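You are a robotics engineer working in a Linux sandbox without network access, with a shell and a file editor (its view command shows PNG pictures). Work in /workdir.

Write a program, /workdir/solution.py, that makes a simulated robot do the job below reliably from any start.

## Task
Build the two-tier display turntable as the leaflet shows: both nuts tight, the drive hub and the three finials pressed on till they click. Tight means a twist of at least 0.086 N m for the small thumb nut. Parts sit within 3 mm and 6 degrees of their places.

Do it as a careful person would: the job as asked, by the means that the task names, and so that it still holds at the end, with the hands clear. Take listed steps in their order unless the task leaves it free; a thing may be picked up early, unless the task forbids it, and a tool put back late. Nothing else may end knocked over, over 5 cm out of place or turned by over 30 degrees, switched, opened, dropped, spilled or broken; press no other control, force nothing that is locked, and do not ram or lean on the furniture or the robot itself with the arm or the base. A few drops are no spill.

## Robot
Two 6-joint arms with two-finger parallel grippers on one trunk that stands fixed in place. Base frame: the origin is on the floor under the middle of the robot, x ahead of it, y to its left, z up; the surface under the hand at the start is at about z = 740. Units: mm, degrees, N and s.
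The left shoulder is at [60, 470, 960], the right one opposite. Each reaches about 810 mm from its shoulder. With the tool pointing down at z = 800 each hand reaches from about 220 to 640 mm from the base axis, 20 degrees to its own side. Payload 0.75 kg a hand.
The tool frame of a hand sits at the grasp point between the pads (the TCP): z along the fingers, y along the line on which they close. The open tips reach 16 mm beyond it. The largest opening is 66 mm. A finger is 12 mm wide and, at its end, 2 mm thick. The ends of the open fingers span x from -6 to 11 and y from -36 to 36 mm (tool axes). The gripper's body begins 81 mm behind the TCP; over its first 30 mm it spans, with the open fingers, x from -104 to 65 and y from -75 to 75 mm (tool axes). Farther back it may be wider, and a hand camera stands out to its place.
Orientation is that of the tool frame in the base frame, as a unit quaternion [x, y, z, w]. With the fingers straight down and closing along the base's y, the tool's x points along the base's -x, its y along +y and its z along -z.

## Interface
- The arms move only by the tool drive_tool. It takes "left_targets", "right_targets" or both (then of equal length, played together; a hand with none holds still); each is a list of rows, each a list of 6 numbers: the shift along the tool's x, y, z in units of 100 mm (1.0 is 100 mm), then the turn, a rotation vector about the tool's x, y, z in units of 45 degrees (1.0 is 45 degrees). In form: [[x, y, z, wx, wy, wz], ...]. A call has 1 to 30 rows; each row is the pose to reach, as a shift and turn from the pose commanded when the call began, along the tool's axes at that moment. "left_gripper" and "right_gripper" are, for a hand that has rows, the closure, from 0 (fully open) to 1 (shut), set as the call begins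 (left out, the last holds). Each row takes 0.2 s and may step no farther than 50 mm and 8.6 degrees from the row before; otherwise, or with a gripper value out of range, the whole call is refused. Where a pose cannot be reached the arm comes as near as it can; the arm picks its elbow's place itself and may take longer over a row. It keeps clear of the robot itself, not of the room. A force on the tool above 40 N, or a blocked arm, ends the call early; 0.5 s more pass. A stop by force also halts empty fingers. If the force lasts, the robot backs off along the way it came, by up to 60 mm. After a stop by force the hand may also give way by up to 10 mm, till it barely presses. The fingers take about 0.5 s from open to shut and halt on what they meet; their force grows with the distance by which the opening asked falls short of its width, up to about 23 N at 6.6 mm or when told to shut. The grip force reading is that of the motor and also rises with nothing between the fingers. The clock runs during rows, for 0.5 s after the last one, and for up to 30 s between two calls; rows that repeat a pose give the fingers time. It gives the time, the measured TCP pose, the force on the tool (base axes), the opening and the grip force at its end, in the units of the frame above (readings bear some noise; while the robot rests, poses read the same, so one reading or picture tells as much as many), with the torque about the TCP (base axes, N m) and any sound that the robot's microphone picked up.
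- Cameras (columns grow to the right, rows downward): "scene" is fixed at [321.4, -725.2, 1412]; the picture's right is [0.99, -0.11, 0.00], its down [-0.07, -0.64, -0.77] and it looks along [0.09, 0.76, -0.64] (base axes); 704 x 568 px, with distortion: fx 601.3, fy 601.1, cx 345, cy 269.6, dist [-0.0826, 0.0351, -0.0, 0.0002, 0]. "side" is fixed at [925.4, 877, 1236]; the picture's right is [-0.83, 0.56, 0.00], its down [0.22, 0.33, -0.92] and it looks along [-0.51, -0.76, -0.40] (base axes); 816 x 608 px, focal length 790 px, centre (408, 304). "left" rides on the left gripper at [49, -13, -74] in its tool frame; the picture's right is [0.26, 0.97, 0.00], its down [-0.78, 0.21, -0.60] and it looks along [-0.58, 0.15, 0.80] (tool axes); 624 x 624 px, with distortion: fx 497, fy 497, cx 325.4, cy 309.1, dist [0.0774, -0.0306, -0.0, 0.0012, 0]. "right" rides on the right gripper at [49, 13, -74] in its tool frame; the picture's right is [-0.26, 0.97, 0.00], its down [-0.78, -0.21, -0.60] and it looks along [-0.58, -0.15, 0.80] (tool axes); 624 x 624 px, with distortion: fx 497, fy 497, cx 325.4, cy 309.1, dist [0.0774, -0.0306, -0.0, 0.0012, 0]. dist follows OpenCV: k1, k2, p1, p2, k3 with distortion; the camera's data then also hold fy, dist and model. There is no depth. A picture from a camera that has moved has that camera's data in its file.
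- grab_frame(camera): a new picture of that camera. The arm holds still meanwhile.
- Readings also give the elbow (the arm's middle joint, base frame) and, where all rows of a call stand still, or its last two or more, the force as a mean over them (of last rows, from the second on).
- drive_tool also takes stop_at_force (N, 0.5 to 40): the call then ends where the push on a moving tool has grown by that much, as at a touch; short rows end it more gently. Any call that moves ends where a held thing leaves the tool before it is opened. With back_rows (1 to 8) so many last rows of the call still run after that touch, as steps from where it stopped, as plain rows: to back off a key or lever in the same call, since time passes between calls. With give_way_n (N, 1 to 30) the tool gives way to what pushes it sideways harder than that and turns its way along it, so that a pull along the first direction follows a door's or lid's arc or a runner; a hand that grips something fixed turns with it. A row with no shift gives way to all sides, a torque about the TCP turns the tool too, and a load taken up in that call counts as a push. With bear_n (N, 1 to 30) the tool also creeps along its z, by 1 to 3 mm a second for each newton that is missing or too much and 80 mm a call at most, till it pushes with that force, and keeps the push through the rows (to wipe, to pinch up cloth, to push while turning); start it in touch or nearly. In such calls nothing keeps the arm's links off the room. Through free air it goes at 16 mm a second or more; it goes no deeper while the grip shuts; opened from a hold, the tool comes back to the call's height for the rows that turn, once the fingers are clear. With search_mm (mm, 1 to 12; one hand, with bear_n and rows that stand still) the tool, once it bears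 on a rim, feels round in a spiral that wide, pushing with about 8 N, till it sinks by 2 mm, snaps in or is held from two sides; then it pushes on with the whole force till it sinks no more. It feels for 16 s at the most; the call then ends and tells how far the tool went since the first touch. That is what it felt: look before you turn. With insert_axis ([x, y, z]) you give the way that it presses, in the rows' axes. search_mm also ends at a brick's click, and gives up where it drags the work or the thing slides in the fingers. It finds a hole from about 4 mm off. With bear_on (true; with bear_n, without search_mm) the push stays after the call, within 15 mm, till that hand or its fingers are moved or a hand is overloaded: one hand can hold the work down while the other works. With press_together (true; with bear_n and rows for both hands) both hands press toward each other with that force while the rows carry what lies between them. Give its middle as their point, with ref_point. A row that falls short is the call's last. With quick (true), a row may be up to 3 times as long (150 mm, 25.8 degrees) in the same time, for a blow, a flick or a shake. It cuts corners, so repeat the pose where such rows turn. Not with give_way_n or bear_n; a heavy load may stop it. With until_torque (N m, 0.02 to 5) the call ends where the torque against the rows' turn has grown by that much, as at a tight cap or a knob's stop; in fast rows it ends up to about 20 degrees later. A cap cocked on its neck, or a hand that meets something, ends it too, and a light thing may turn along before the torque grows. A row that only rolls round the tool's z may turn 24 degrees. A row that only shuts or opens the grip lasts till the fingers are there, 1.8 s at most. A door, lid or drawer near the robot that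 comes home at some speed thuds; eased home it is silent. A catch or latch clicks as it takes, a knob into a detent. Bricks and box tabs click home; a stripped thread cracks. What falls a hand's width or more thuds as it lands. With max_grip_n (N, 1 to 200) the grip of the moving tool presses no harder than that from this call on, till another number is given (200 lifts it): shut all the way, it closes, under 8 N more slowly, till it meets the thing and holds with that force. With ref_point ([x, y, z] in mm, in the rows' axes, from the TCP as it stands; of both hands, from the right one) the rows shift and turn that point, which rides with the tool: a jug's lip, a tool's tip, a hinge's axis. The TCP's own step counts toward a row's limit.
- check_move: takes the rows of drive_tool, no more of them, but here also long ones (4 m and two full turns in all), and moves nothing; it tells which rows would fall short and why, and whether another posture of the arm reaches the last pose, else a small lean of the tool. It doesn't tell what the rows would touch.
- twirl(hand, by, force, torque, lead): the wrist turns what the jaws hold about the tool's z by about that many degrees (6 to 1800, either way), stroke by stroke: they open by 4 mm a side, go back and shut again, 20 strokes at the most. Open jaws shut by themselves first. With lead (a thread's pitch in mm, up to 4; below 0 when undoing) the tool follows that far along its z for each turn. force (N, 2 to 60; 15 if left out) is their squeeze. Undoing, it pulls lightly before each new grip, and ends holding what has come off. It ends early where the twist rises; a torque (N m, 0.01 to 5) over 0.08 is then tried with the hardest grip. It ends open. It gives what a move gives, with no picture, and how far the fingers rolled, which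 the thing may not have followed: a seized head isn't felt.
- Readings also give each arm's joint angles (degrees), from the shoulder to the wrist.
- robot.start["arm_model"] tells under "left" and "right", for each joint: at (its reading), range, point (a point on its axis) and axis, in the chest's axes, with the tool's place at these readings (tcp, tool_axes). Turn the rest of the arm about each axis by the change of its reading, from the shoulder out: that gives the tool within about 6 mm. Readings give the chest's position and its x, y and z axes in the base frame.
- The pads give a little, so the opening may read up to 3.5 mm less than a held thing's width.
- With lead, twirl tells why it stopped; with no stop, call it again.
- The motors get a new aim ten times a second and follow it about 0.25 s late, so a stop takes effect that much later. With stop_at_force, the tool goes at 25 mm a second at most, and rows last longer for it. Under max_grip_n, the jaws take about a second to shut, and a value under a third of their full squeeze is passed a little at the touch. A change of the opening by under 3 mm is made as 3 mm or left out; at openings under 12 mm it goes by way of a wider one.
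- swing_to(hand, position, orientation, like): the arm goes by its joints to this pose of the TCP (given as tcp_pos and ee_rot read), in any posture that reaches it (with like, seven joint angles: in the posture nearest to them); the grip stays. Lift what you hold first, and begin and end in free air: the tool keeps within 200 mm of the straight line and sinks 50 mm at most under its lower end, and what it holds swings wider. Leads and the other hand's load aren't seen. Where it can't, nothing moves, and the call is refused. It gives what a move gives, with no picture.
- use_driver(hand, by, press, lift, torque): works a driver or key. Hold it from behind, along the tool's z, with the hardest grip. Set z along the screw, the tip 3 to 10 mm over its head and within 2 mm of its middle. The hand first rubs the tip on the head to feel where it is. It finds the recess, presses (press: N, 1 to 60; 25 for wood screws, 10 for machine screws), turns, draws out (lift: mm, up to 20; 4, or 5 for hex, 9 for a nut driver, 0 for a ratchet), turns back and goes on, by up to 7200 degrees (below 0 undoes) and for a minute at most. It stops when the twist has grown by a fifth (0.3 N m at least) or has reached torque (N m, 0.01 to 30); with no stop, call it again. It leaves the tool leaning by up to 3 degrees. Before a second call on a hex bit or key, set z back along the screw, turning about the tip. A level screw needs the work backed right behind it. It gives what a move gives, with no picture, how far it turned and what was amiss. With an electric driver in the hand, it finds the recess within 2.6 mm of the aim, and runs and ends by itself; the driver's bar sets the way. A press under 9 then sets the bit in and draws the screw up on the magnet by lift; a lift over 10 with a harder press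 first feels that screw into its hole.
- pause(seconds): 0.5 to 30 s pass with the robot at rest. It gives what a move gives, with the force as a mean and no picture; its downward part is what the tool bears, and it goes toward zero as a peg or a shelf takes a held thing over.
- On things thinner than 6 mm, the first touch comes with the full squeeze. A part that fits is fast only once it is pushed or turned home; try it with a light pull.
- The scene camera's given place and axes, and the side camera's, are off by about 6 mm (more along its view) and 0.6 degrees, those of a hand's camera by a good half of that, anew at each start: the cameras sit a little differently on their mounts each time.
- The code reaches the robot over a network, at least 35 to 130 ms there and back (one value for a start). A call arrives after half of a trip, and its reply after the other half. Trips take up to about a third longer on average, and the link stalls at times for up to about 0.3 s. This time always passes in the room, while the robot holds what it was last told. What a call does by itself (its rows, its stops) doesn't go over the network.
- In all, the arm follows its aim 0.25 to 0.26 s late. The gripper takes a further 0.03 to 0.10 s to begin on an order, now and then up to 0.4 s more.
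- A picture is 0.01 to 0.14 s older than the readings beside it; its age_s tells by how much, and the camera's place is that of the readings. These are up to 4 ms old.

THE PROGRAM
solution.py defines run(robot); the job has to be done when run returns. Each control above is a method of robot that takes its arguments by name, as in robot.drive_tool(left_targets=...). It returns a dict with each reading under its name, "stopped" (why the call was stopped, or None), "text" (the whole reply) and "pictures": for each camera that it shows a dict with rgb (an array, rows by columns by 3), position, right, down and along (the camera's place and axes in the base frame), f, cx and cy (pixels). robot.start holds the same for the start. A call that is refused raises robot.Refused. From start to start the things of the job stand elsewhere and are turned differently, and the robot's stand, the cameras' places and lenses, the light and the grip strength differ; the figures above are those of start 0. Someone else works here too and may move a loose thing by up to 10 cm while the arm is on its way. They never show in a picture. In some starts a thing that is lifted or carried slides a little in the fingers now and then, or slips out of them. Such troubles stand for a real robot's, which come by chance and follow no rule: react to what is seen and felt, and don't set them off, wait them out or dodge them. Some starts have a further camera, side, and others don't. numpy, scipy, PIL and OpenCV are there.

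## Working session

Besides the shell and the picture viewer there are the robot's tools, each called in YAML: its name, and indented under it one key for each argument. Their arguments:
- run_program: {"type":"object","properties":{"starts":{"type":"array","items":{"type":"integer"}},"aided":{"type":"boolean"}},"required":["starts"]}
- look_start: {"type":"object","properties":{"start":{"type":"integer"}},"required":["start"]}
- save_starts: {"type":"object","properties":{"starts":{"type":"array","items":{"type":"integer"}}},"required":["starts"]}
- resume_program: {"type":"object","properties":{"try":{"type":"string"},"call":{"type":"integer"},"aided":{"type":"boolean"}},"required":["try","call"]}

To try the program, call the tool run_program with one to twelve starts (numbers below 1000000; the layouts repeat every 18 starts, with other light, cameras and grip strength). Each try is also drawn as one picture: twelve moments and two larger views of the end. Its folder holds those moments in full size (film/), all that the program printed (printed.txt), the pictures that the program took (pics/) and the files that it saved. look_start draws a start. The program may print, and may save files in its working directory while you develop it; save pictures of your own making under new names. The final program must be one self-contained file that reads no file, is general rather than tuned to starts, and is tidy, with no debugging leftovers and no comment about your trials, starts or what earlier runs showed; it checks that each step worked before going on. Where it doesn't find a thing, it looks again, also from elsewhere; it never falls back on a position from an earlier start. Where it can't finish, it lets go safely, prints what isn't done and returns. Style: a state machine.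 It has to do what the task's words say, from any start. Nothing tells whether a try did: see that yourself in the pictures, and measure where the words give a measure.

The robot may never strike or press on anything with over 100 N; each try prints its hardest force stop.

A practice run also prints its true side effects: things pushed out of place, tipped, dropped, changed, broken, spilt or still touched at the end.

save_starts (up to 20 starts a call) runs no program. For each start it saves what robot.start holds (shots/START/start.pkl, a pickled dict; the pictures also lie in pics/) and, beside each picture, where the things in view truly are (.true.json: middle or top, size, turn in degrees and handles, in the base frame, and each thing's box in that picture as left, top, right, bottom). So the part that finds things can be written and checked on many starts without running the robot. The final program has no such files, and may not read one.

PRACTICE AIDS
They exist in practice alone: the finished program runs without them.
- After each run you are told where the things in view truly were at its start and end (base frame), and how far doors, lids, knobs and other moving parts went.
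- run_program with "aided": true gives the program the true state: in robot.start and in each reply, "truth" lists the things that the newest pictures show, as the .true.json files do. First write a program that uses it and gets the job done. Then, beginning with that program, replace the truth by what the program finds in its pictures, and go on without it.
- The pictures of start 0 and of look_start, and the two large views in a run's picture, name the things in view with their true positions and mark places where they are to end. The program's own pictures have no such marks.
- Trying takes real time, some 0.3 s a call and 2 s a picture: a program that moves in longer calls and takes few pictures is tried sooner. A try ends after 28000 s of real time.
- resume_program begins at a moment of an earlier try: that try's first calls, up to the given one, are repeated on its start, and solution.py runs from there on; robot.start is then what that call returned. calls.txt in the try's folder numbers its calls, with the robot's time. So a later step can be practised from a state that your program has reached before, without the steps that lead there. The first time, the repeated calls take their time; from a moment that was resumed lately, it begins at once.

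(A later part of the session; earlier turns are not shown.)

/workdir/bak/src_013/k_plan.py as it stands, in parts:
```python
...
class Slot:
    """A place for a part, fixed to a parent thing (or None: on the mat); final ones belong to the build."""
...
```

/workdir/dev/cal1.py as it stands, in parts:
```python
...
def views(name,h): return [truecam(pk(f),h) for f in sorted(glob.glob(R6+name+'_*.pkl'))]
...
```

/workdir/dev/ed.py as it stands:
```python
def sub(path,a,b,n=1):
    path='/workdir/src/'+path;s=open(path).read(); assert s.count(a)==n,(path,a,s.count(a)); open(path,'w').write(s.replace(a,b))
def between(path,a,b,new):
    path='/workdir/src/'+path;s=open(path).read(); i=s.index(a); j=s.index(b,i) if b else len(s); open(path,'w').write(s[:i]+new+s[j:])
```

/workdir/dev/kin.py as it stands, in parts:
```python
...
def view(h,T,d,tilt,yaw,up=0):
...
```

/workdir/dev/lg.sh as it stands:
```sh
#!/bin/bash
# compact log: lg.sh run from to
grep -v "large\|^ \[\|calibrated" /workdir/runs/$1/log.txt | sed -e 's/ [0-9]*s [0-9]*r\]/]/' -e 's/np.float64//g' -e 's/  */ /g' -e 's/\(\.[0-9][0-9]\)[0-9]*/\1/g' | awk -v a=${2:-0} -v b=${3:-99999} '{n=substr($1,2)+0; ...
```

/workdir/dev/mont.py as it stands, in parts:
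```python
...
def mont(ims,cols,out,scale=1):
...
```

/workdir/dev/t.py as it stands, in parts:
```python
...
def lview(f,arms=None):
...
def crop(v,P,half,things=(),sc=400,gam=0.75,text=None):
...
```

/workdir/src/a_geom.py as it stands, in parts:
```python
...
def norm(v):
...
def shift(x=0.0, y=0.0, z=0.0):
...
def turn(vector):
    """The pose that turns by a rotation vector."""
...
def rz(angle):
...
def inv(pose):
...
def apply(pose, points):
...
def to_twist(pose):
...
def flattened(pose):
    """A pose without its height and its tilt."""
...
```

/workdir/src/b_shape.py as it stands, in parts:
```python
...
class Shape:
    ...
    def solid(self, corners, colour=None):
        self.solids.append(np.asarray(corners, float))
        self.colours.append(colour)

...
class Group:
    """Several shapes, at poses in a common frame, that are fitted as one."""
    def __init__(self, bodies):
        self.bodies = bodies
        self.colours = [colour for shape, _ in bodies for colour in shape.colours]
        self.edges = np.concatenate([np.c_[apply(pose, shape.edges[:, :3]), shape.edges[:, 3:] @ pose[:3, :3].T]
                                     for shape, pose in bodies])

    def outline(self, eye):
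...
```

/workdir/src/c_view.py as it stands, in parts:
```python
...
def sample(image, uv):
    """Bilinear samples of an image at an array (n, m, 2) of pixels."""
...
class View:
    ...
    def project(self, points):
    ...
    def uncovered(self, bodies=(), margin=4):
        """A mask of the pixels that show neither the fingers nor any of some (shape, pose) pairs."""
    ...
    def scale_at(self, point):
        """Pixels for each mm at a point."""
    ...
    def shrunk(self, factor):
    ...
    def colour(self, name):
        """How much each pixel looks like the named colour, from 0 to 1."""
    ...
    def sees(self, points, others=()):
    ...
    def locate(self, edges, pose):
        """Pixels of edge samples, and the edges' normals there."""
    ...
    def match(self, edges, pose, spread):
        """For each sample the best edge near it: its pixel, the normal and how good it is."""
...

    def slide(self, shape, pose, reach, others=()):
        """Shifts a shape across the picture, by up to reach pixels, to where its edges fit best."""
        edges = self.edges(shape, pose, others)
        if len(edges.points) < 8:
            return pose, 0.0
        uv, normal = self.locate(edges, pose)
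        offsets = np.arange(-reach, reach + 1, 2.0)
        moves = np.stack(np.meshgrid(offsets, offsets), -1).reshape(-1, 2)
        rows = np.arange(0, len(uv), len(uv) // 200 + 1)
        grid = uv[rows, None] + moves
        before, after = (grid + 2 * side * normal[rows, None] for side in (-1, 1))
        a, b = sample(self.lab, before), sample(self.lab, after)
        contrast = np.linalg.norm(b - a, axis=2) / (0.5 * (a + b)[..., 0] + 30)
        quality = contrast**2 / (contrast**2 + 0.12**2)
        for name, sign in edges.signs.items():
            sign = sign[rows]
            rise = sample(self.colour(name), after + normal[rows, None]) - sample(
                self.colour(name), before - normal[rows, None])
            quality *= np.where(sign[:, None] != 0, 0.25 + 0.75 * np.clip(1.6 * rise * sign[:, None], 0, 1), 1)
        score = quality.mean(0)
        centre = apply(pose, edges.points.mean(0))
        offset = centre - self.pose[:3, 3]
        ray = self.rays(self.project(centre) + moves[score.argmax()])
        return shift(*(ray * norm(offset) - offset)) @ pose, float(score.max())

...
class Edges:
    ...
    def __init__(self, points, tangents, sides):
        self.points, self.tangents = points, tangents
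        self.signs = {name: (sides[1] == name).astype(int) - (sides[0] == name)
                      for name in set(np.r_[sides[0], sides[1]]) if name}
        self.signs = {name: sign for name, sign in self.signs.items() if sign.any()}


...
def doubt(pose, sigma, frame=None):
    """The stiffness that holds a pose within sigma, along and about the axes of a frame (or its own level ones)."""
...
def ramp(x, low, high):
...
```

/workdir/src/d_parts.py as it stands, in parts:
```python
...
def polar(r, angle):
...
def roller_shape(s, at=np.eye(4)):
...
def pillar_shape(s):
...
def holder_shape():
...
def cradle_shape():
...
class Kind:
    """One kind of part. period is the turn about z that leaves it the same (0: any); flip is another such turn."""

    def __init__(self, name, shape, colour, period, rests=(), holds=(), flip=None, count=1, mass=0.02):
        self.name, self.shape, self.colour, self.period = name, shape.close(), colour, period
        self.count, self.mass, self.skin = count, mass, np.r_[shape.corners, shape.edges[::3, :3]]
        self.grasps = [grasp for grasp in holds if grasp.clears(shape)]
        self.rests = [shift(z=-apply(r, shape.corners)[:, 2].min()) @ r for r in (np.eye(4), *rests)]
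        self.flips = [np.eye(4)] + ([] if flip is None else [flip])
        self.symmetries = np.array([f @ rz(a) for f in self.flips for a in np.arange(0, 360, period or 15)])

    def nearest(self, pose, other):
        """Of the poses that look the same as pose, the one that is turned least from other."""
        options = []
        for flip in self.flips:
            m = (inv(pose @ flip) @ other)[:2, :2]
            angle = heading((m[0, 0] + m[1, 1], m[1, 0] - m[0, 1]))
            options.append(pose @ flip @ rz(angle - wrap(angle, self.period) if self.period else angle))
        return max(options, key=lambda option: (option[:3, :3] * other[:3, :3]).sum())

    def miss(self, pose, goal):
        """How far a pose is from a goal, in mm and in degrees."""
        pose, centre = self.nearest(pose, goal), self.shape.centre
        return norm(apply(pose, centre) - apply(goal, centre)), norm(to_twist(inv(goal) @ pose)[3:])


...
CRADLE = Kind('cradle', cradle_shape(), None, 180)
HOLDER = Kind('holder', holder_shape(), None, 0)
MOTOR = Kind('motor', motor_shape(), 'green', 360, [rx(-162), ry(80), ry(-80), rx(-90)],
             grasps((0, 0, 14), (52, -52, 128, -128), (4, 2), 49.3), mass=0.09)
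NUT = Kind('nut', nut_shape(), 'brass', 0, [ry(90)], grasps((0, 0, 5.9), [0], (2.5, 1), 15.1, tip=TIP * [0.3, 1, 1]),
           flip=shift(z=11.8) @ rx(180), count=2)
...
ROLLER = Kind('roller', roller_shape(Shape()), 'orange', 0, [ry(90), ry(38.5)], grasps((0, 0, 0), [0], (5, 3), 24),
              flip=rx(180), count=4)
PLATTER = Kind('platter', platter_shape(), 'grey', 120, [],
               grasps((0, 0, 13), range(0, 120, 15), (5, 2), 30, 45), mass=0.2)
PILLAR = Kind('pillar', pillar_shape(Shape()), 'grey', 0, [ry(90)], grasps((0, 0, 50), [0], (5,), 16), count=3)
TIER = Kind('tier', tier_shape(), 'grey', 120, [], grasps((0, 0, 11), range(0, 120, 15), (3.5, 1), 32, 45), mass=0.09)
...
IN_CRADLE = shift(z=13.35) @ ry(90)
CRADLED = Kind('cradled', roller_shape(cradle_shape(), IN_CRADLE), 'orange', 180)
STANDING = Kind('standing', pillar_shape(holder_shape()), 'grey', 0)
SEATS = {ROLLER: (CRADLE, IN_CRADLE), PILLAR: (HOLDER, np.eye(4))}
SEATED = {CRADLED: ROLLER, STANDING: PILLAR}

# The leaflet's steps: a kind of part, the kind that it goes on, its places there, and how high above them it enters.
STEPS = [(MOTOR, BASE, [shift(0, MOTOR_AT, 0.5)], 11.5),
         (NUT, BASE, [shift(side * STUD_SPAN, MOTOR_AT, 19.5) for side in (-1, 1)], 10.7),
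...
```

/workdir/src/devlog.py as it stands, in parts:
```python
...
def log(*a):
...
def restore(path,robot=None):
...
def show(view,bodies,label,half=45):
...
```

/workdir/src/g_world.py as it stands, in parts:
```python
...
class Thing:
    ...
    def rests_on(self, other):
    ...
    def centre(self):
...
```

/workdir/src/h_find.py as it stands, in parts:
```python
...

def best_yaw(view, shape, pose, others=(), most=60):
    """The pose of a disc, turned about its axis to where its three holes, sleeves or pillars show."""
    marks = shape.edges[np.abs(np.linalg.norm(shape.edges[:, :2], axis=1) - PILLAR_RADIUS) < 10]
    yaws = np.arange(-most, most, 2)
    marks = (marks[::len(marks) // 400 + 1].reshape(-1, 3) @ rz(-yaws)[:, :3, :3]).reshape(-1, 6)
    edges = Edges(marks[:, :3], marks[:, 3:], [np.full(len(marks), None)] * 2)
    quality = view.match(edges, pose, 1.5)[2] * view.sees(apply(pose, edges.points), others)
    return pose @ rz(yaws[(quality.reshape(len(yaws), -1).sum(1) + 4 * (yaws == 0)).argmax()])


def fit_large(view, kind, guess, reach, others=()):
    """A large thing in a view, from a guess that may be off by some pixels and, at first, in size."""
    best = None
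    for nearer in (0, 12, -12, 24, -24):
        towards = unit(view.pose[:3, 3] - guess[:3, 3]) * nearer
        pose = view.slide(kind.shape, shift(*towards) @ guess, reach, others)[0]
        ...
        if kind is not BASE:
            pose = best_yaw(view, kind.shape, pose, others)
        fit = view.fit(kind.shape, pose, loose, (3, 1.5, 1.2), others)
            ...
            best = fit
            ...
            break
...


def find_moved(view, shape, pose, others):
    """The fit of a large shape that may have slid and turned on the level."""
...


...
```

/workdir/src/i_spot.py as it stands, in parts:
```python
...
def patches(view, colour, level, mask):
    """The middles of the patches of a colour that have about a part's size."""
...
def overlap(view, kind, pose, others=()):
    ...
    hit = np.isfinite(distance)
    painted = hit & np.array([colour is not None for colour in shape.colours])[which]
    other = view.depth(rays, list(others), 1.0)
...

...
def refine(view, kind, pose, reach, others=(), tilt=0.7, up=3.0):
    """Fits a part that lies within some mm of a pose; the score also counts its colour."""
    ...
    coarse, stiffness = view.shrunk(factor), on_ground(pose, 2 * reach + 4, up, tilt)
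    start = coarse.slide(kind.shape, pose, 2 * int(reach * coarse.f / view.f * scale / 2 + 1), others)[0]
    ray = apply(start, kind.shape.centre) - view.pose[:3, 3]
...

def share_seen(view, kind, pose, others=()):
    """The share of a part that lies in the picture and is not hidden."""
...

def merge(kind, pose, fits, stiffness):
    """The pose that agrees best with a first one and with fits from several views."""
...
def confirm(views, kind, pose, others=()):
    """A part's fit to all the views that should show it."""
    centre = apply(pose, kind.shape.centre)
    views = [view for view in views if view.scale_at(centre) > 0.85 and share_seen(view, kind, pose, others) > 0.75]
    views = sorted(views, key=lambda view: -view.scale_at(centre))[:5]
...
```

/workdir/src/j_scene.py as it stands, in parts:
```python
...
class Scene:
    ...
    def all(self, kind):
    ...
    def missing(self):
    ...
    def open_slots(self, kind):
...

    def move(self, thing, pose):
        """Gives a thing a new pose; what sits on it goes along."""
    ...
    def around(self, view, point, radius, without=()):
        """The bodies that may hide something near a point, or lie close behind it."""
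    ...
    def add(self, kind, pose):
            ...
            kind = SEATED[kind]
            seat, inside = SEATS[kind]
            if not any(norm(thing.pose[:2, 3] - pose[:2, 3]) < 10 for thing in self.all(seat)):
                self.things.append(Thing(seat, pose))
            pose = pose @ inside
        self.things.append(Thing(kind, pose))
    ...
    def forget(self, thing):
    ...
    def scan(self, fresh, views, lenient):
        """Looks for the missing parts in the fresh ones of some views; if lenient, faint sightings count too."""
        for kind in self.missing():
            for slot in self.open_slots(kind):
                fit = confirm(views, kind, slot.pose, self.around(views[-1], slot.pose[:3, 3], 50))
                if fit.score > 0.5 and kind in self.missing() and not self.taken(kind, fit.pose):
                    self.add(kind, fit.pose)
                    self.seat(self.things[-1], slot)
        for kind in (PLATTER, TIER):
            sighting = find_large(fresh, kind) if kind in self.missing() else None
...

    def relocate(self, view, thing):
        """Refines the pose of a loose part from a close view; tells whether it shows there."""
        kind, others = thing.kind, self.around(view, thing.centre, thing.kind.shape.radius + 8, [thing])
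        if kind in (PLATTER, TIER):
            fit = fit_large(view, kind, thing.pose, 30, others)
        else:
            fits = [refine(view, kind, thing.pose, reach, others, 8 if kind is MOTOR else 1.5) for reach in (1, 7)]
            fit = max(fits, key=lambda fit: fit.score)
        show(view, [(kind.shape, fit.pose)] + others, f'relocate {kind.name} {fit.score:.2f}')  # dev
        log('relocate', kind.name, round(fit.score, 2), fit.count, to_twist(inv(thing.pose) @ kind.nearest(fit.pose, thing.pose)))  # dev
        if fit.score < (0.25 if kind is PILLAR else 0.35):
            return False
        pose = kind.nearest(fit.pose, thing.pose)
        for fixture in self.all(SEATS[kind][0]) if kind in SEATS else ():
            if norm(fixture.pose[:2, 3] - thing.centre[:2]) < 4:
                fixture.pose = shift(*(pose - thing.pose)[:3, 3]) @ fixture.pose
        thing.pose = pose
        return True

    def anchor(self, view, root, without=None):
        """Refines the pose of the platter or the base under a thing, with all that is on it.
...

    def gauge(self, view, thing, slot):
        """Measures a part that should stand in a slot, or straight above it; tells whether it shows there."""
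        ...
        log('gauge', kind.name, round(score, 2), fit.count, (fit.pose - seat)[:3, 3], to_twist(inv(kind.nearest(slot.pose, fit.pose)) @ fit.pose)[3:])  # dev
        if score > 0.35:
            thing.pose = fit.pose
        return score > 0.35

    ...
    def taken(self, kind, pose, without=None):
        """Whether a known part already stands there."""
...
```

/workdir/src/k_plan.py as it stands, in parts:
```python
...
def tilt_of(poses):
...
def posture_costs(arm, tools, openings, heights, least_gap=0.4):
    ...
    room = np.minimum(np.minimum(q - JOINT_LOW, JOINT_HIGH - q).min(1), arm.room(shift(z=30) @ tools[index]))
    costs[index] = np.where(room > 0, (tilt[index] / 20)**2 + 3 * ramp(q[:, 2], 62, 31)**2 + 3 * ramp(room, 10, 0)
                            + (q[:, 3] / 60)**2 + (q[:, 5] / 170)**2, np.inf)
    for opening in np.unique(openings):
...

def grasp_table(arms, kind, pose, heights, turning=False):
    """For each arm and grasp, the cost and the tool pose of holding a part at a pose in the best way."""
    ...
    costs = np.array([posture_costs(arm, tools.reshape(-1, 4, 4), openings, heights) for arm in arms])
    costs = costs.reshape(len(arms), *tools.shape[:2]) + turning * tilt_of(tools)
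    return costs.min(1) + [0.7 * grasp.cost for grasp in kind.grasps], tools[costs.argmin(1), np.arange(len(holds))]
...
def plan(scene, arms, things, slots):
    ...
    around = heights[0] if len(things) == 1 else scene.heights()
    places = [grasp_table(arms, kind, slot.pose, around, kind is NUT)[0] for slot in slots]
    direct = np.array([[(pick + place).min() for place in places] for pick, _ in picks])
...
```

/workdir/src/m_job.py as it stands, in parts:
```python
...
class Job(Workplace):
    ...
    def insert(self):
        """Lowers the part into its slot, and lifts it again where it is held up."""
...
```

```bash
cd /workdir && dev/lg.sh 030_start2 100 107; dev/lg.sh 030_start2 372 410; echo; dev/lg.sh 030_start4 805 843;  echo; dev/lg.sh 030_start7 618 702 | head -30; dev/lg.sh 030_start7 425 462
```

```text
[100] anchor base 0.76 461 [-0.22 0.18 -0.46 0.03 0.01 -0.07]
[100] gauge motor 0.63 244 [ 0.56 -0.03 0.52] [-0.07 0.11 0.52]
[100] plan nut [394. -18. 756.] left to [469. 131. 782.] True costs 5.4 0.1 tilt 0
[102] relocate nut 0.52 117 [-0.63 -0.05 -0.27 -0.05 1.89 -0. ]
 step 32.0 [23.82 6.99]; step 13.4 [12.17 1.03];
[105] relocate nut 0.45 117 [-0.05 -0.05 -0.42 -0.06 1.13 -0. ]
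 creep 0.0 [12.91 5.6 ];
[107] DROP GRASP
 step 14.5 [13.4 0.96];
[373] held 0.78 [-0.06 0.01 0.09 0. 0.09 -0. ]
[373] anchor base 0.55 620 [ 0.04 -0.29 -0.08 0.03 0.01 0.01]
 step 11.5 [10.89 0.47]; creep 0.0 [10.11 0.36]; creep 0 [10.01 0.24]; creep 2.5 [9.89 0.21]; creep 5.0 [9.58 0.13]; creep 7.5 [2.41 1.31]; creep 5.0 [1.72 1.14];
[381] REPLY swing_to None ['heard: snap']
 creep 7.5 [0.46 1.18];
[381] inserted [-0.34 1.18]
[387] anchor base 0.6 744 [ 0.13 0.45 0.42 -0.01 0.03 -0.15]
[387] gauge hub 0.64 250 [-1. 0.22 0.54] [-0.48 -0.48 -1.22]
[389] anchor base 0.62 639 [ 0.01 0.22 -0.37 0.09 -0.02 -0.01]
[389] gauge hub 0.59 266 [-1.06 0.13 0.21] [ 0.11 -0.42 -1.1 ]
 step 20 [20.38 0.74]; step 9 [7.45 0.98]; step 3 [3.29 0.33]; creep 0.0 [2.17 0.71]; creep 0 [1.87 0.79]; press 6.0 [0.38 0.72] [2.1, -2.5, 11.2] [ 0.1 -0.1 0. -0.2 -0.2 0.3]; press 9.5 [0.38 0.72] [7.1, -6.2, 15.1] [ 0.1 -0.1 0. -0.2 -0.2 0.3]; press 13.0 [0.37 0.66] [8.8, -7.2, 18.6] [ 0.1 -0.1 0. -0.2 -0.2 0.3]; press 16.5 [0.23 0.66] [12.4, -10.9, 23.2] [ 0.1 -0.2 0.3 -0.3 -0.6 0.2]; press 20.0 [0.24 0.69] [4.5, -4.5, 23.2] [ 0.1 -0.2 0.3 -0.3 -0.5 0.2]; press 23.5 [0.23 0.65] [11.0, -9.6, 26.8] [ 0.1 -0.2 0.3 -0.3 -0.5 0.2]; press 27.0 [0.25 0.66] [11.4, -10.4, 31.3] [ 0.1 -0.2 0.4 -0.5 -0.6 0.5];
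[408] anchor base 0.62 634 [-0.07 -0.11 0.27 -0. 0.04 0.01]
[408] gauge hub 0.57 266 [-1.1 0.19 0.36] [ 0.61 -0.52 -1.79]
 step 20 [20.65 0.53];
 creep 0 [10. 0.5]; creep 2.5 [6.83 0.75]; creep 0.0 [3.2 0.21]; creep 0 [1.53 1.33]; creep 0 [1.11 0.33]; creep 2.5 [-0.92 0.74];
[815] held 0.78 [-0.99 -0.63 0.47 -0.3 0.88 0.08]
[815] anchor platter 0.76 164 [ 0.26 0.35 0.07 -0.13 0.08 0.12]
 step 24.5 [23.45 0.19]; step 18.5 [17.47 0.41];
[819] held 0.75 [ 0.07 -0.04 -0.11 -0.02 -0.1 0.01]
[819] anchor platter 0.55 179 [ -0.1 0.26 0.31 -0.1 0.04 -38.61]
 step 15.5 [14.82 0.84]; again [14.85 1.28]; again [14.57 1.51]; again [16.72 1.98]; again [16.53 0.37]; creep 0.0 [13.87 0.27]; creep 0 [10.01 0.48]; creep 0 [6.28 0.54]; creep 0 [2.62 0.5 ]; creep 0 [0.62 1.07];
[833] inserted [-0.18 1.07]
[839] anchor platter 0.63 422 [ 0.3 -0.14 0.06 0.11 -0.03 38.21]
[839] gauge pillar 0.0 54 [-0.03 -0.01 3.74] [-0.09 -0.13 0. ]
[841] anchor platter 0.64 580 [ 0.16 0.21 -0.44 -0.02 0.06 -0.01]
[841] gauge pillar 0.07 161 [0.02 0. 3.32] [-0.17 0.07 0. ]
[843] anchor platter 0.81 406 [-0.37 0.08 0.03 -0.02 -0.05 0.12]
[843] gauge pillar 0.1 155 [-0.13 0.1 1.12] [ 0.53 -0.38 0. ]
[843] NOT SEATED
[843] relocate pillar 0.38 170 [-0.68 -0.02 0.92 0.09 0.24 -0. ]
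[843] plan pillar [457. 42. 790.] left to [398. 214. 811.] True costs 0.3 0.3 tilt 10

[618] anchor base 0.66 765 [-0.04 0.5 1.21 -0.1 0.14 -0.23]
[618] gauge bracket 0.65 253 [ 0.11 0. -0.46] [-0.31 -0.14 0.43]
[618] plan roller [ 370. -140. 765.] left to [541. 143. 793.] True costs 4.0 2.3 tilt 33
[620] relocate roller 0.71 60 [-0.64 0.65 -0.69 0.19 0.08 0. ]
 step 32.0 [32.24 0.92]; step 22.0 [22.04 1.07];
[623] relocate roller 0.34 70 [-2.01 0.58 3.35 -7.61 0.15 -0. ]
[623] LOSE roller [ 369. -141. 765.]
[702] plan roller [370. -82. 764.] left to [541. 143. 793.] True costs 1.2 0.6 tilt 21
[426] held 0.62 [ 0.33 -0.22 -1.95 -0.32 0.11 -0.25]
[426] anchor base 0.73 707 [ 0.17 -0.7 -0.67 0.16 0.31 0.03]
 step 20.5 [21.28 1.42]; step 14.5 [15.14 0.35];
[429] held 0.63 [ 0.01 -0.01 -0.03 -0.05 0.04 0.02]
[429] anchor base 0.69 703 [-0.34 0.01 -0.14 0.03 -0. -0. ]
 step 11.5 [11.82 0.16]; creep 0.0 [10.88 0.68]; creep 0 [10.83 0.69]; creep 2.5 [10.76 0.59]; creep 5.0 [10.68 0.28]; creep 7.5 [10.53 0.22];
[435] inserted [9.73 0.22]
[435] BLOCKED 9.7
 creep 0.0 [0.22 1.37];
[440] held 0.63 [-0.08 0.01 -0.02 -0.03 0.67 -0.1 ]
[440] anchor base 0.71 713 [ 0.09 0.02 0.41 -0.01 -0.01 0.04]
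 step 20.5 [20.43 0.14]; step 14.5 [15.35 0.24];
[444] held 0.64 [-0. -0.01 -0. 0.03 0.03 0.02]
[444] anchor base 0.69 697 [ 0.1 -0.24 -0.18 -0. 0. -0.02]
 step 11.5 [10.95 0.47]; creep 0.0 [11.66 0.76]; creep 2.5 [11.23 1.2 ]; creep 5.0 [10.76 0.84]; creep 7.5 [10.53 0.84];
[449] inserted [9.73 0.84]
[449] BLOCKED 9.7
 creep 0.0 [-0.66 0.83];
[454] held 0.62 [-0.75 0.08 -0.23 0.18 4.6 -0.36]
[454] anchor base 0.72 705 [ 0.29 -0.1 0.44 -0.01 0.01 -0.01]
 step 20.5 [20.49 0.45]; step 14.5 [14.69 0.61];
[458] held 0.65 [ 0.02 -0.02 -0.07 -0.03 0.02 0.02]
[458] anchor base 0.67 674 [-0.31 -0.07 -0.84 0.03 0.04 0.04]
 step 11.5 [11.14 0.51]; creep 0.0 [11.25 0.86]; creep 2.5 [6.45 0.78]; creep 0.0 [4.11 1.11];
```

```bash
cd /workdir && export OMP_NUM_THREADS=1; grep -E "^\[10[1-7] " runs/030_start2/trace.txt | cut -c1-170; cat > /tmp/a.py <<'E'
import sys;sys.path.insert(0,'/workdir/dev')
from t import *
R='runs/030_start7'
job=devlog.restore(f'{R}/ck/0618.pkl');sc=job.scene
fs=[f for f in sorted(glob.glob(R+'/views/*.pkl')) if 620<=int(f[-8:-4])<=636]
r=[t for t in sc.all(ROLLER) if t.centre[1]<-130][0]
ims=[]
for f in fs:
    v=lview(f);ims.append(crop(v,r.centre,40,[r.body],sc=330,text=f[-8:-4]))
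mont(ims,4,'/tmp/m.png')
E
python /tmp/a.py
```

```text
[101 188.8] l p[393.2 -15.2 807.7] q[ 55.21  63.57  32.92   1.43  84.75 -47.58] lag[-0.12  0.38  0.93  0.14  0.02  0.07] w29.2 F[-12.1, 18.1, 1.5] T[0.23, 0.24, 0.04]
[103 189.8] l p[390.9 -12.3 793. ] q[ 54.79  66.43  30.09   2.72  86.82 -47.96] lag[ 0.16  0.57  0.68 -0.2  -0.18  0.4 ] w29.2 F[-15.9, 21.7, 0.9] T[-0.22, -0.28, 0.01]
[104 190.7] l p[393.4 -17.4 781.4] q[ 54.79  68.12  28.89   3.    85.14 -48.58] lag[ 0.08  1.11 -0.48 -0.09  1.14  0.02] w29.2 F[-11.1, 13.7, 3.8] T[0.31, 0.12, 0.01]
[106 191.8] l p[393.5 -16.1 780.1] q[ 54.76  67.98  29.42   2.82  84.93 -48.59] lag[ 0.08  2.89  0.33 -0.1  -0.18 -0.04] w29.2 F[15.8, -23.0, -4.0] T[0.23, 0.25, 0.03]
[107 192.6] l p[392.  -13.5 781.8] q[ 54.43  67.9   29.3    3.73  86.01 -48.96] lag[ 0.17  3.31 -1.01 -0.38  0.48  0.08] w29.2 F[9.5, -13.6, -3.8] T[-0.21, -0.26, -0.01]
```

View /tmp/m.png

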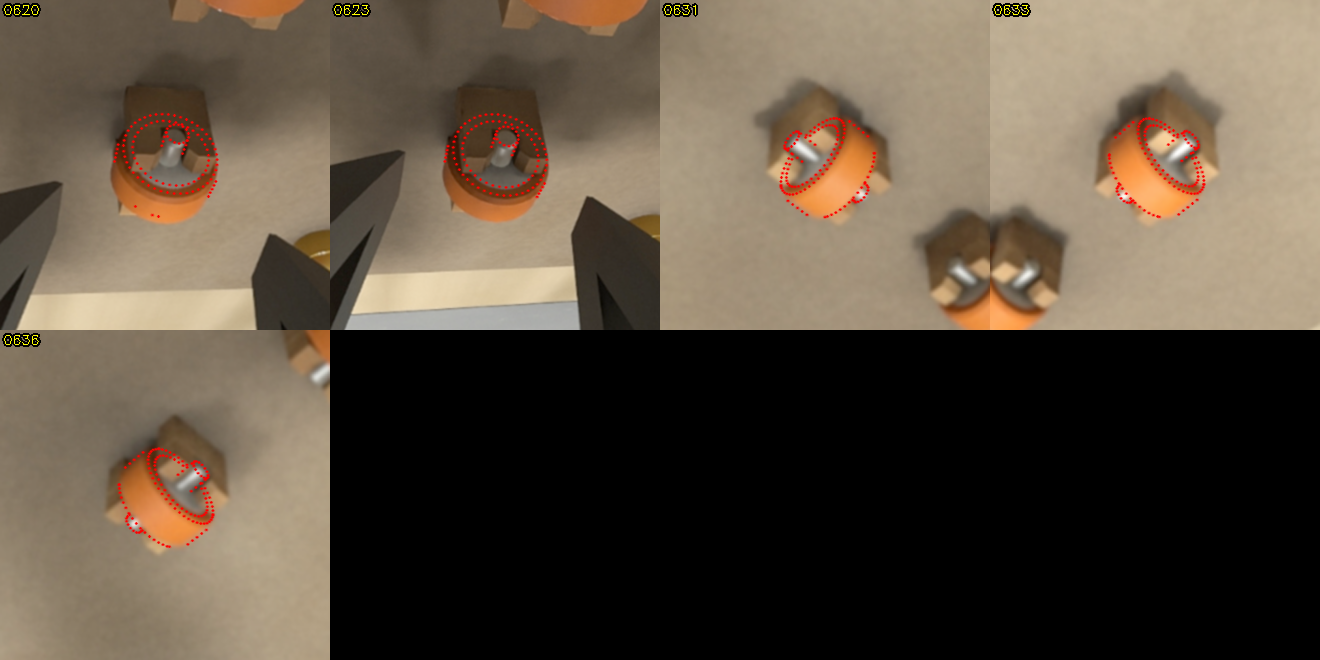

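```bash
cd /workdir && export OMP_NUM_THREADS=1 && cat > /tmp/e.py <<'E'
import sys;sys.path.insert(0,'/workdir/dev')
from ed import *
between('h_find.py','def best_yaw(','def fit_large(','''def best_yaw(view, shape, pose, others=()):
    """By how much to turn a disc about its axis so that its three holes, sleeves or pillars lie where they show."""
    coarse = view.shrunk(1.4 / view.scale_at(pose[:3, 3]))

    def agreement(yaw):
        edges = coarse.edges(shape, pose @ rz(yaw), others)
        marks = np.abs(np.linalg.norm(edges.points[:, :2], axis=1) - PILLAR_RADIUS) < 10
        return coarse.agreement(edges, pose @ rz(yaw))[marks] if marks.any() else np.zeros(1)

    here = agreement(0)
    if here.mean() > 0.5 and len(here) > 20:
        return 0.0
    gain, yaw = max(((agreement(yaw) - 0.35).sum(), yaw) for yaw in np.arange(-60, 60, 1.5))
    log('   yaw', round(here.mean(), 2), len(here), yaw, round(gain, 1), agreement(yaw).mean().round(2))  # dev
    return yaw if gain > max((here - 0.35).sum(), 0) + 5 else 0.0


''')
sub('h_find.py','pose = best_yaw(view, kind.shape, pose, others)','pose = pose @ rz(best_yaw(view, kind.shape, pose, others))')
sub('b_shape.py','''        self.edges = np.concatenate([np.c_[apply(pose, shape.edges[:, :3]), shape.edges[:, 3:] @ pose[:3, :3].T]
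                                     for shape, pose in bodies])
''','')
sub('c_view.py','''    def slide(self''','''    def agreement(self, edges, pose):
        """For each sample, how well an edge shows right there."""
        target, _, quality = self.match(edges, pose, 1.2)
        return quality * np.exp(-0.5 * ((target - self.locate(edges, pose)[0])**2).sum(1) / 1.2**2)

    def slide(self''')
between('j_scene.py','    def anchor(','    def gauge(','''    def stack(self, root, without):
        """A thing with all that is on it as one shape, and the bodies that may hide it."""
        members = [thing for thing in self.things if thing.rests_on(root) and thing is not without]
        others = [thing.body for thing in self.things if thing not in members and (thing.slot or thing is without)]
        return Group([(thing.kind.shape, inv(root.pose) @ thing.pose) for thing in members]), others

    def anchor(self, view, root, without=None):
        """Refines the pose of the platter or the base under a thing, with all that is on it.

        Tells whether it shows where it should; None if too little of it is in view.
        """
        while root and root.slot and root.kind not in (BASE, PLATTER):
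            root = root.slot.parent
        if root is None:
            return None
        group, others = self.stack(root, without)
        small = view.shrunk(2.2 / view.scale_at((without or root).centre))
        prior = root.slot.pose @ flattened(inv(root.slot.pose) @ root.pose) if root.slot else root.pose
        best = fit_near(small, group, prior, 1.0 if root.slot else 0.2, others)
        if root.kind is PLATTER:
            riders, fixed = self.stack(root, without if without and not without.slot else None)
            yaw = best_yaw(view, riders, best.pose, fixed)
            if yaw:
                self.move(root, best.pose @ rz(yaw))
                best = fit_near(small, group, root.pose, 1.0, self.stack(root, without)[1])
        elif best.score < 0.45:
            best = max(best, find_moved(small, group, prior, others), key=lambda fit: fit.score)
        show(view, [(group, best.pose)] + others, f'anchor {best.score:.2f}')  # dev
        log('anchor', root.kind.name, round(best.score, 2), best.count, to_twist(inv(prior) @ best.pose))  # dev
        if best.score < 0.4 or best.count < 40:
            return None if best.count < 40 else False
        if root.kind is BASE and norm((best.pose - root.pose)[:2, 3]) > 3:
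            change = flattened(best.pose) @ inv(flattened(root.pose))
            for thing in self.things:
                if not thing.slot and thing is not without:
                    thing.pose = change @ thing.pose
        self.move(root, best.pose)
        return True

''')
sub('h_find.py','def find_moved(','''def fit_near(view, shape, pose, up, others):
    """The fit of a large shape that lies within a few mm of a pose; up is the doubt about its height."""
    stiffness, best = doubt(pose, [3, 3, up, 0.3, 0.3, 1.5]), None
    starts = [pose, view.slide(shape, pose, 10, others)[0]] + [shift(*polar(3, a)) @ pose for a in range(0, 360, 90)]
    for number, start in enumerate(starts):
        fit = view.fit(shape, start, stiffness, (3, 2, 1.3, 1.2), others, pose)
        best = fit if best is None or fit.score > best.score else best
        if best.score > (0.62 if number else 0.7):
            break
    return best


def find_moved(''')
E
python /tmp/e.py; cat > /tmp/a.py <<'E'
import sys;sys.path.insert(0,'/workdir/dev')
from t import *
import copy as cp
for R,ck,ns,kind in (('030_start8',794,[838],None),('030_start8',884,[884,886,888],None),('030_start8',927,[927],None),('030_start8',982,[961,963,965,967],FINIAL),('030_start4',787,[787],PILLAR),('030_start8',752,[752],PILLAR),('030_start8',713,[713],None)):
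  for n in ns:
    for off in (0,7,-20):
        job=devlog.restore(f'runs/{R}/ck/{ck:04d}.pkl');sc=job.scene
        v=lview(f'runs/{R}/views/{n:04d}.pkl');p=sc.all(PLATTER)[0];p0=p.pose
        sc.move(p,p.pose@rz(off));t0=time.time()
        w=[t for t in sc.all(kind) if t.slot][0] if kind else None
        L=[];import j_scene,h_find;j_scene.log=h_find.log=lambda *a:L.append(a)
        r=sc.anchor(v,p,w)
        print(n,off,r,round(to_twist(inv(p0)@p.pose)[5],1),[[float(x) for x in np.round(l[1:],2)] for l in L[:-1]],round(L[-1][2],2),round(time.time()-t0,1))
E
python /tmp/a.py
```

```text
838 0 True -0.6 [] 0.6 0.2
838 7 True -0.7 [[0.1, 327.0, -7.5, 74.4, 0.56]] 0.61 1.4
838 -20 True -0.6 [[0.08, 426.0, 19.5, 51.9, 0.5]] 0.61 1.3
884 0 True 0.3 [[0.47, 192.0, 0.0, 22.2, 0.47]] 0.54 0.7
884 7 False 7.0 [[0.15, 179.0, -4.5, -0.4, 0.35]] 0.33 0.8
884 -20 True 0.4 [[0.09, 246.0, 19.5, 13.8, 0.42]] 0.53 0.9
886 0 True 0.4 [[0.49, 453.0, 0.0, 65.5, 0.49]] 0.57 1.2
886 7 True 0.4 [[0.16, 455.0, -6.0, 6.5, 0.36]] 0.57 1.3
886 -20 True 0.4 [[0.07, 434.0, 19.5, 18.1, 0.39]] 0.57 1.4
888 0 True 0.3 [[0.47, 416.0, 0.0, 51.4, 0.47]] 0.55 1.2
888 7 False 7.0 [[0.13, 407.0, -4.5, -5.0, 0.34]] 0.32 1.2
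888 -20 False -20.0 [[0.1, 456.0, 18.0, -8.6, 0.33]] 0.29 1.3
927 0 True -0.1 [[0.49, 123.0, 0.0, 17.7, 0.49]] 0.66 1.3
927 7 True -0.1 [[0.11, 122.0, -7.5, 11.8, 0.45]] 0.66 1.9
927 -20 True -0.0 [[0.03, 118.0, 21.0, 10.8, 0.44]] 0.66 2.0
961 0 True 0.0 [] 0.74 0.1
961 7 True -0.5 [[0.11, 74.0, -7.5, 27.4, 0.72]] 0.74 0.8
961 -20 True -0.5 [[0.02, 76.0, 19.5, 24.6, 0.68]] 0.74 0.7
963 0 True 0.2 [] 0.68 0.1
963 7 True -0.4 [[0.08, 83.0, -7.5, 21.8, 0.6]] 0.69 1.1
963 -20 True -0.4 [[0.02, 82.0, 19.5, 19.4, 0.58]] 0.68 1.1
965 0 True -0.6 [] 0.62 0.1
965 7 True -0.6 [[0.09, 182.0, -7.5, 32.6, 0.54]] 0.62 1.9
965 -20 True -0.6 [[0.06, 155.0, 19.5, 32.6, 0.54]] 0.61 2.1
967 0 True -0.4 [] 0.65 0.1
967 7 True -0.5 [[0.09, 97.0, -9.0, 33.0, 0.64]] 0.64 1.0
967 -20 True -0.4 [[0.02, 64.0, 19.5, 28.3, 0.6]] 0.64 1.0
787 0 True 0.0 [[0.48, 181.0, 0.0, 23.8, 0.48]] 0.93 0.6
787 7 True 0.0 [[0.08, 181.0, -7.5, 24.4, 0.48]] 0.93 0.6
787 -20 True -0.0 [[0.07, 164.0, 19.5, 10.7, 0.41]] 0.94 0.5
752 0 True -0.0 [] 0.77 0.0
752 7 True 0.0 [[0.21, 185.0, -7.5, 30.7, 0.52]] 0.77 0.6
752 -20 True -0.2 [[0.14, 211.0, 19.5, 31.6, 0.52]] 0.77 0.7
713 0 True 0.0 [] 0.76 0.0
713 7 True 0.0 [[0.4, 141.0, -6.0, 66.4, 0.82]] 0.76 0.7
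713 -20 True 0.0 [[0.14, 132.0, 19.5, 70.6, 0.85]] 0.76 0.9
```

```bash
cd /workdir && export OMP_NUM_THREADS=1 && cat > /tmp/e.py <<'E'
import sys;sys.path.insert(0,'/workdir/dev')
from ed import *
sub('h_find.py','here.mean() > 0.5 and','here.mean() > 0.42 and')
sub('h_find.py','- 0.35).sum()','- 0.25).sum()',2)
sub('b_shape.py',"        self.colours.append(colour)","        self.colours.append(colour or '')")
sub('c_view.py','''        self.signs = {name: (sides[1] == name).astype(int) - (sides[0] == name)
                      for name in set(np.r_[sides[0], sides[1]]) if name}
''','''        plain = (sides[0] == '') | (sides[1] == '')
        self.signs = {name: ((sides[1] == name).astype(int) - (sides[0] == name)) * ~(plain & (name == 'grey'))
                      for name in set(np.r_[sides[0], sides[1]]) if name}
''')
sub('i_spot.py','np.array([colour is not None for colour in shape.colours])[which]',"(np.array(shape.colours) != '')[which]")
E
python /tmp/e.py; cat >> src/devlog.py <<'E'
E
cat > /tmp/a.py <<'E'
import sys;sys.path.insert(0,'/workdir/dev')
from t import *
R='runs/030_start7'
job=devlog.restore(f'{R}/ck/0618.pkl');sc=job.scene
r=[t for t in sc.all(ROLLER) if t.centre[1]<-130][0]
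for n in (620,623): sc.relocate(lview(f'{R}/views/{n:04d}.pkl'),r)
sc.forget(r)
vs=[lview(f'{R}/views/{n:04d}.pkl') for n in (631,633,636)]
ims=[]
for v in [lview(f'{R}/views/0623.pkl')]+vs:
    print(patches(v,'orange',sc.floor,v.uncovered([],3)),v.balance,sample(v.rgb,v.project(r.centre+[0,0,12])[None,None]))
    ims.append(np.uint8(np.dstack([v.colour('orange')*255]*3)))
    ims.append(np.uint8(v.rgb[:,:,::-1]))
mont(ims,4,'/tmp/m.png',0.5)
E
python /tmp/a.py
```

```text
relocate roller 0.72 58 [-0.65  0.65 -0.65  0.23 -0.01  0.  ]
relocate roller 0.34 70 [-2.    0.58  3.33 -7.57  0.12 -0.  ]
[array([311.67, 225.99]), array([399.25,  41.95])] [0.97 1.   1.04] [[[194.87  96.11  37.01]]]
[array([534.78, 484.12]), array([478.62, 439.76]), array([410.72, 386.75]), array([328.1 , 322.03])] [0.98 1.   1.04] [[[243.08 140.16  64.5 ]]]
[array([115.16, 496.87]), array([165.7 , 443.11]), array([232.42, 388.9 ]), array([313.42, 322.75])] [0.98 1.   1.04] [[[253.73 153.46  68.59]]]
[array([321.34, 321.7 ]), array([423.39, 239.08]), array([552.88, 127.21])] [0.98 1.   1.04] [[[235.34 123.33  47.87]]]
```

View /tmp/m.png

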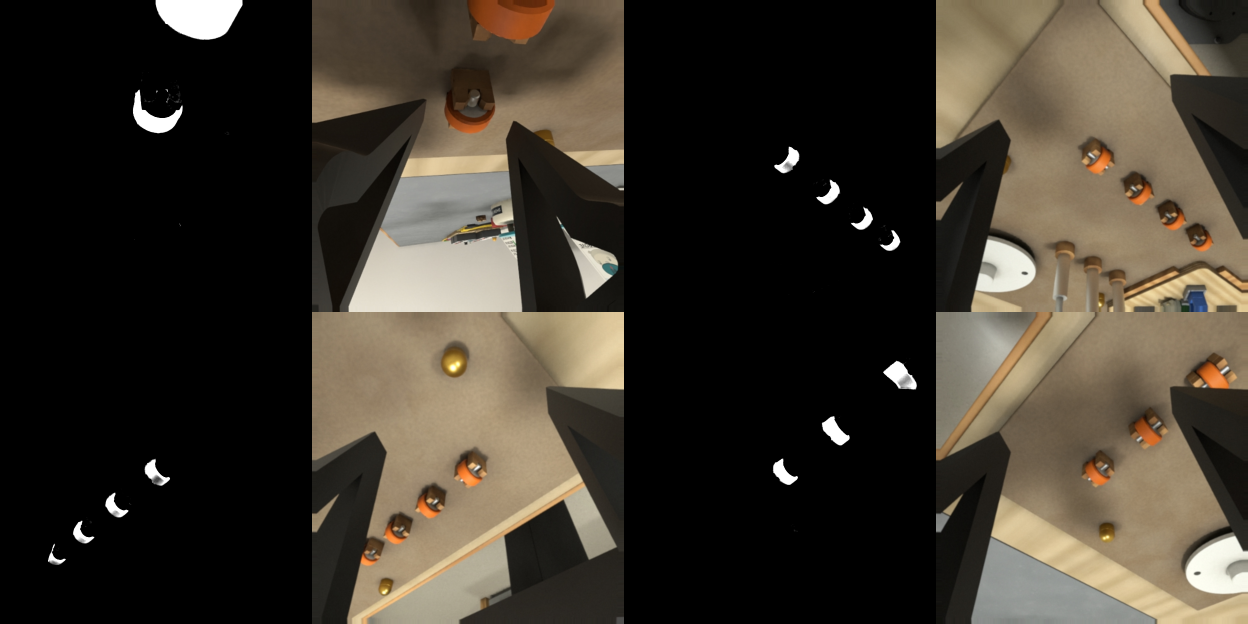

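```bash
cd /workdir && export OMP_NUM_THREADS=1 && cat > /tmp/e.py <<'E'
import sys;sys.path.insert(0,'/workdir/dev')
from ed import *
between('i_spot.py','def share_seen(','def merge(','''def in_sight(view, kind, pose, others=()):
    """Whether most of a part lies in the picture, clear of the fingers, and enough of it is not hidden."""
    corners = apply(pose, kind.shape.corners[::len(kind.shape.corners) // 24 + 1])
    points = 0.9 * corners + 0.1 * corners.mean(0)
    return (apply(inv(view.pose), corners)[:, 2].min() > 20 and view.sees(points).mean() > 0.75
            and view.sees(points, others).mean() > 0.4)


''')
sub('i_spot.py','share_seen(view, kind, pose, others) > 0.75]','in_sight(view, kind, pose, others)]')
sub('d_parts.py','''CRADLED = Kind('cradled', roller_shape(cradle_shape(), IN_CRADLE), 'orange', 180)
STANDING = Kind('standing', pillar_shape(holder_shape()), 'grey', 0)
SEATS = {ROLLER: (CRADLE, IN_CRADLE), PILLAR: (HOLDER, np.eye(4))}
SEATED = {CRADLED: ROLLER, STANDING: PILLAR}
''','''CRADLED = Kind('cradled', roller_shape(cradle_shape(), IN_CRADLE), 'orange', 180)
STANDING = Kind('standing', pillar_shape(holder_shape()), 'grey', 0)

# Parts that are laid out in a fixture: the fixture, the part's pose in it, and the two of them together.
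SEATS = {ROLLER: (CRADLE, IN_CRADLE, CRADLED), PILLAR: (HOLDER, np.eye(4), STANDING)}
SEATED = {together: kind for kind, (_, _, together) in SEATS.items()}
''')
sub('j_scene.py','seat, inside = SEATS[kind]','seat, inside, _ = SEATS[kind]')
sub('j_scene.py','''    def move(self, thing, pose):''','''    def empty_seats(self, kind, without=None):
        """The slots of the empty fixtures for a kind of part."""
        seat, inside, _ = SEATS.get(kind, (None,) * 3)
        return [Slot(kind, fixture, inside, 13, False) for fixture in self.all(seat)
                if not self.taken(kind, fixture.pose @ inside, without)]

    def fixture_of(self, thing):
        """The fixture in which a part is laid out, or None."""
        return next((slot.parent for slot in self.empty_seats(thing.kind, thing)
                     if np.less(thing.kind.miss(thing.pose, slot.pose), (3, 8)).all()), None)

    def move(self, thing, pose):''')
sub('j_scene.py','''            for slot in self.open_slots(kind):
                fit = confirm(views, kind, slot.pose, self.around(views[-1], slot.pose[:3, 3], 50))
                if fit.score > 0.5 and kind in self.missing() and not self.taken(kind, fit.pose):
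                    self.add(kind, fit.pose)
                    self.seat(self.things[-1], slot)
''','''            for slot in self.open_slots(kind) + self.empty_seats(kind):
                fit = confirm(views, kind, slot.pose, self.around(views[-1], slot.pose[:3, 3], 50))
                if fit.score > kind.faint + 0.12 and kind in self.missing() and not self.taken(kind, fit.pose):
                    self.add(kind, fit.pose)
                    if slot.final:
                        self.seat(self.things[-1], slot)
''')
between('j_scene.py','    def relocate(','    def stack(','''    def relocate(self, view, thing):
        """Refines the pose of a loose part from a close view; tells whether it shows there."""
        fixture = self.fixture_of(thing)
        _, inside, kind = SEATS[thing.kind] if fixture else (None, np.eye(4), thing.kind)
        pose, others = (fixture or thing).pose, self.around(view, thing.centre, kind.shape.radius + 8, [thing, fixture])
        if kind in (PLATTER, TIER):
            fit = fit_large(view, kind, pose, 30, others)
        else:
            fits = [refine(view, kind, pose, reach, others, 8 if kind is MOTOR else 1.5) for reach in (0, 2, 7)]
            fit = max(fits, key=lambda fit: fit.score)
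        show(view, [(kind.shape, fit.pose)] + others, f'relocate {kind.name} {fit.score:.2f}')  # dev
        log('relocate', kind.name, round(fit.score, 2), fit.count, to_twist(inv(pose) @ kind.nearest(fit.pose, pose)))  # dev
        if fit.score < kind.faint:
            return False
        thing.pose = thing.kind.nearest(fit.pose @ inside, thing.pose)
        if fixture:
            fixture.pose = fit.pose
        return True

''')
sub('j_scene.py','''        if score > 0.35:
            thing.pose = fit.pose
        return score > 0.35''','''        if score > kind.faint:
            thing.pose = fit.pose
        return score > kind.faint''')
sub('d_parts.py','''        self.grasps = [grasp''','''        self.faint = 0.25 if colour == 'grey' else 0.32
        self.grasps = [grasp''')
sub('d_parts.py','''    """One kind of part. period is the turn about z that leaves it the same (0: any); flip is another such turn."""
''','''    """One kind of part.

    period is the turn about z that leaves it the same (0: any), and flip is another such turn.
    faint is the least score of a fit that still counts as seeing it.
    """
''')
sub('i_spot.py','2 * int(reach * coarse.f / view.f * scale / 2 + 1)','2 * np.ceil(reach * coarse.f / view.f * scale / 2)')
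sub('k_plan.py','''        seat, inside = SEATS[kind]
        empty = [fixture for fixture in scene.all(seat) if not scene.taken(kind, fixture.pose @ inside, thing)]
        return [Slot(kind, fixture, inside, 13, False) for fixture in empty]
''','''        return scene.empty_seats(kind, thing)
''')
sub('k_plan.py','def grasp_table(arms, kind, pose, heights, turning=False):','def grasp_table(arms, kind, pose, heights):')
sub('k_plan.py',' + turning * tilt_of(tools)','')
sub('k_plan.py','around, kind is NUT)[0]','around)[0]')
sub('k_plan.py','''    costs[index] = np.where(room > 0, (tilt[index] / 20)**2 + 3 * ramp(q[:, 2], 62, 31)**2 + 3 * ramp(room, 10, 0)
                            + (q[:, 3] / 60)**2 + (q[:, 5] / 170)**2, np.inf)''','''    costs[index] = np.where(room > 0, (tilt[index] / 20)**2 + 6 * ramp(q[:, 2], 62, 31)**3 + 5 * ramp(room, 10, 0)**2
                            + (q[:, 3] / 60)**2 + (q[:, 5] / 170)**2, np.inf)''')
E
python /tmp/e.py; cat > /tmp/a.py <<'E'
import sys;sys.path.insert(0,'/workdir/dev')
from t import *
R='runs/030_start7'
job=devlog.restore(f'{R}/ck/0618.pkl');sc=job.scene
r=[t for t in sc.all(ROLLER) if t.centre[1]<-130][0]
for n in (620,623): sc.relocate(lview(f'{R}/views/{n:04d}.pkl'),r)
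sc.forget(r)
vs=[lview(f'{R}/views/{n:04d}.pkl') for n in (631,633,636)]
sc.scan(vs[:1],vs[:1],False)
import re
for R in ('030_start7','030_start8','030_start4'):
    L=open(f'runs/{R}/log.txt').read().splitlines()
    for i,l in enumerate(L):
        m=re.match(r'\[(\d+).*plan (roller|pillar) \[(.*?)\]',l)
        if m:
            job=devlog.restore(f'runs/{R}/ck/{int(m[1]):04d}.pkl');sc=job.scene;c=np.array(m[3].split(),float)
            t=min(sc.all(ROLLER)+sc.all(PILLAR),key=lambda t:norm(t.centre-c))
            for k in [k for k in L[i:i+7] if 'relocate' in k][:2]:
                print('was',k.split()[5],end=' ');sc.relocate(lview(f'runs/{R}/views/{int(k.split()[0][1:]):04d}.pkl'),t)
E
python /tmp/a.py | sed 's/  */ /g' | awk 'NR<4||NR%2==0'
```

```text
relocate cradled 0.67 205 [-1.05 0.84 0.47 0.01 0.68 -0.18]
relocate cradled 0.61 200 [ 0.13 -0.39 -0.12 -0. -0.14 -0. ]
found roller [ 368. -141. 766.] [-70. 70. 70.]
was 0.71 relocate cradled 0.67 205 [-1.05 0.84 0.47 0.01 0.68 -0.18]
was 0.76 relocate cradled 0.63 237 [-0.26 0.86 0.53 0.08 0.43 -0.04]
was 0.85 relocate cradled 0.73 272 [-0.23 0.76 0.27 0.13 0.53 0.15]
was 0.74 relocate cradled 0.63 277 [-0. 1.24 0.27 0.08 0.48 0.19]
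was 0.73 relocate cradled 0.6 277 [ 0.09 0.46 0.43 0.18 -0.02 1.21]
was 0.7 relocate cradled 0.61 278 [ 0.06 0.37 0.68 0.01 -0.15 0.73]
was 0.67 relocate cradled 0.57 282 [ 0.14 1.02 0.31 0.45 -0.18 0.26]
was 0.76 relocate cradled 0.6 242 [ 0.38 0.57 1.41 -0.29 0.68 0.73]
was 0.51 relocate standing 0.51 241 [-0.97 0.15 0.81 0.06 0.28 0. ]
was 0.5 relocate standing 0.49 243 [-1. 0.23 0.61 0.09 0.35 -0. ]
was 0.37 relocate standing 0.4 245 [-0.77 -0.43 1. 0.05 0.37 -0. ]
was 0.72 relocate standing 0.64 127 [ 0.68 -0.92 -0.32 -0.38 0.47 -0. ]
was 0.68 relocate cradled 0.56 281 [-0. 0.67 -0.33 0.17 -0.2 0.6 ]
was 0.67 relocate cradled 0.57 275 [-0. 0.78 0.06 -0.2 0.23 0. ]
was 0.7 relocate cradled 0.6 275 [ 0.02 0.61 -0.41 -0.47 -0.61 0.41]
was 0.74 relocate cradled 0.61 235 [-0.38 0.87 -0.52 -0.25 0.02 0.59]
was 0.52 relocate standing 0.52 235 [-0.94 0.64 0.46 0.11 0.17 -0. ]
was 0.39 relocate standing 0.42 245 [-0.87 -0.34 0.3 -0.15 0.09 -0. ]
was 0.37 relocate standing 0.42 245 [ 0.1 0.08 -0.44 0.02 0.03 0. ]
```

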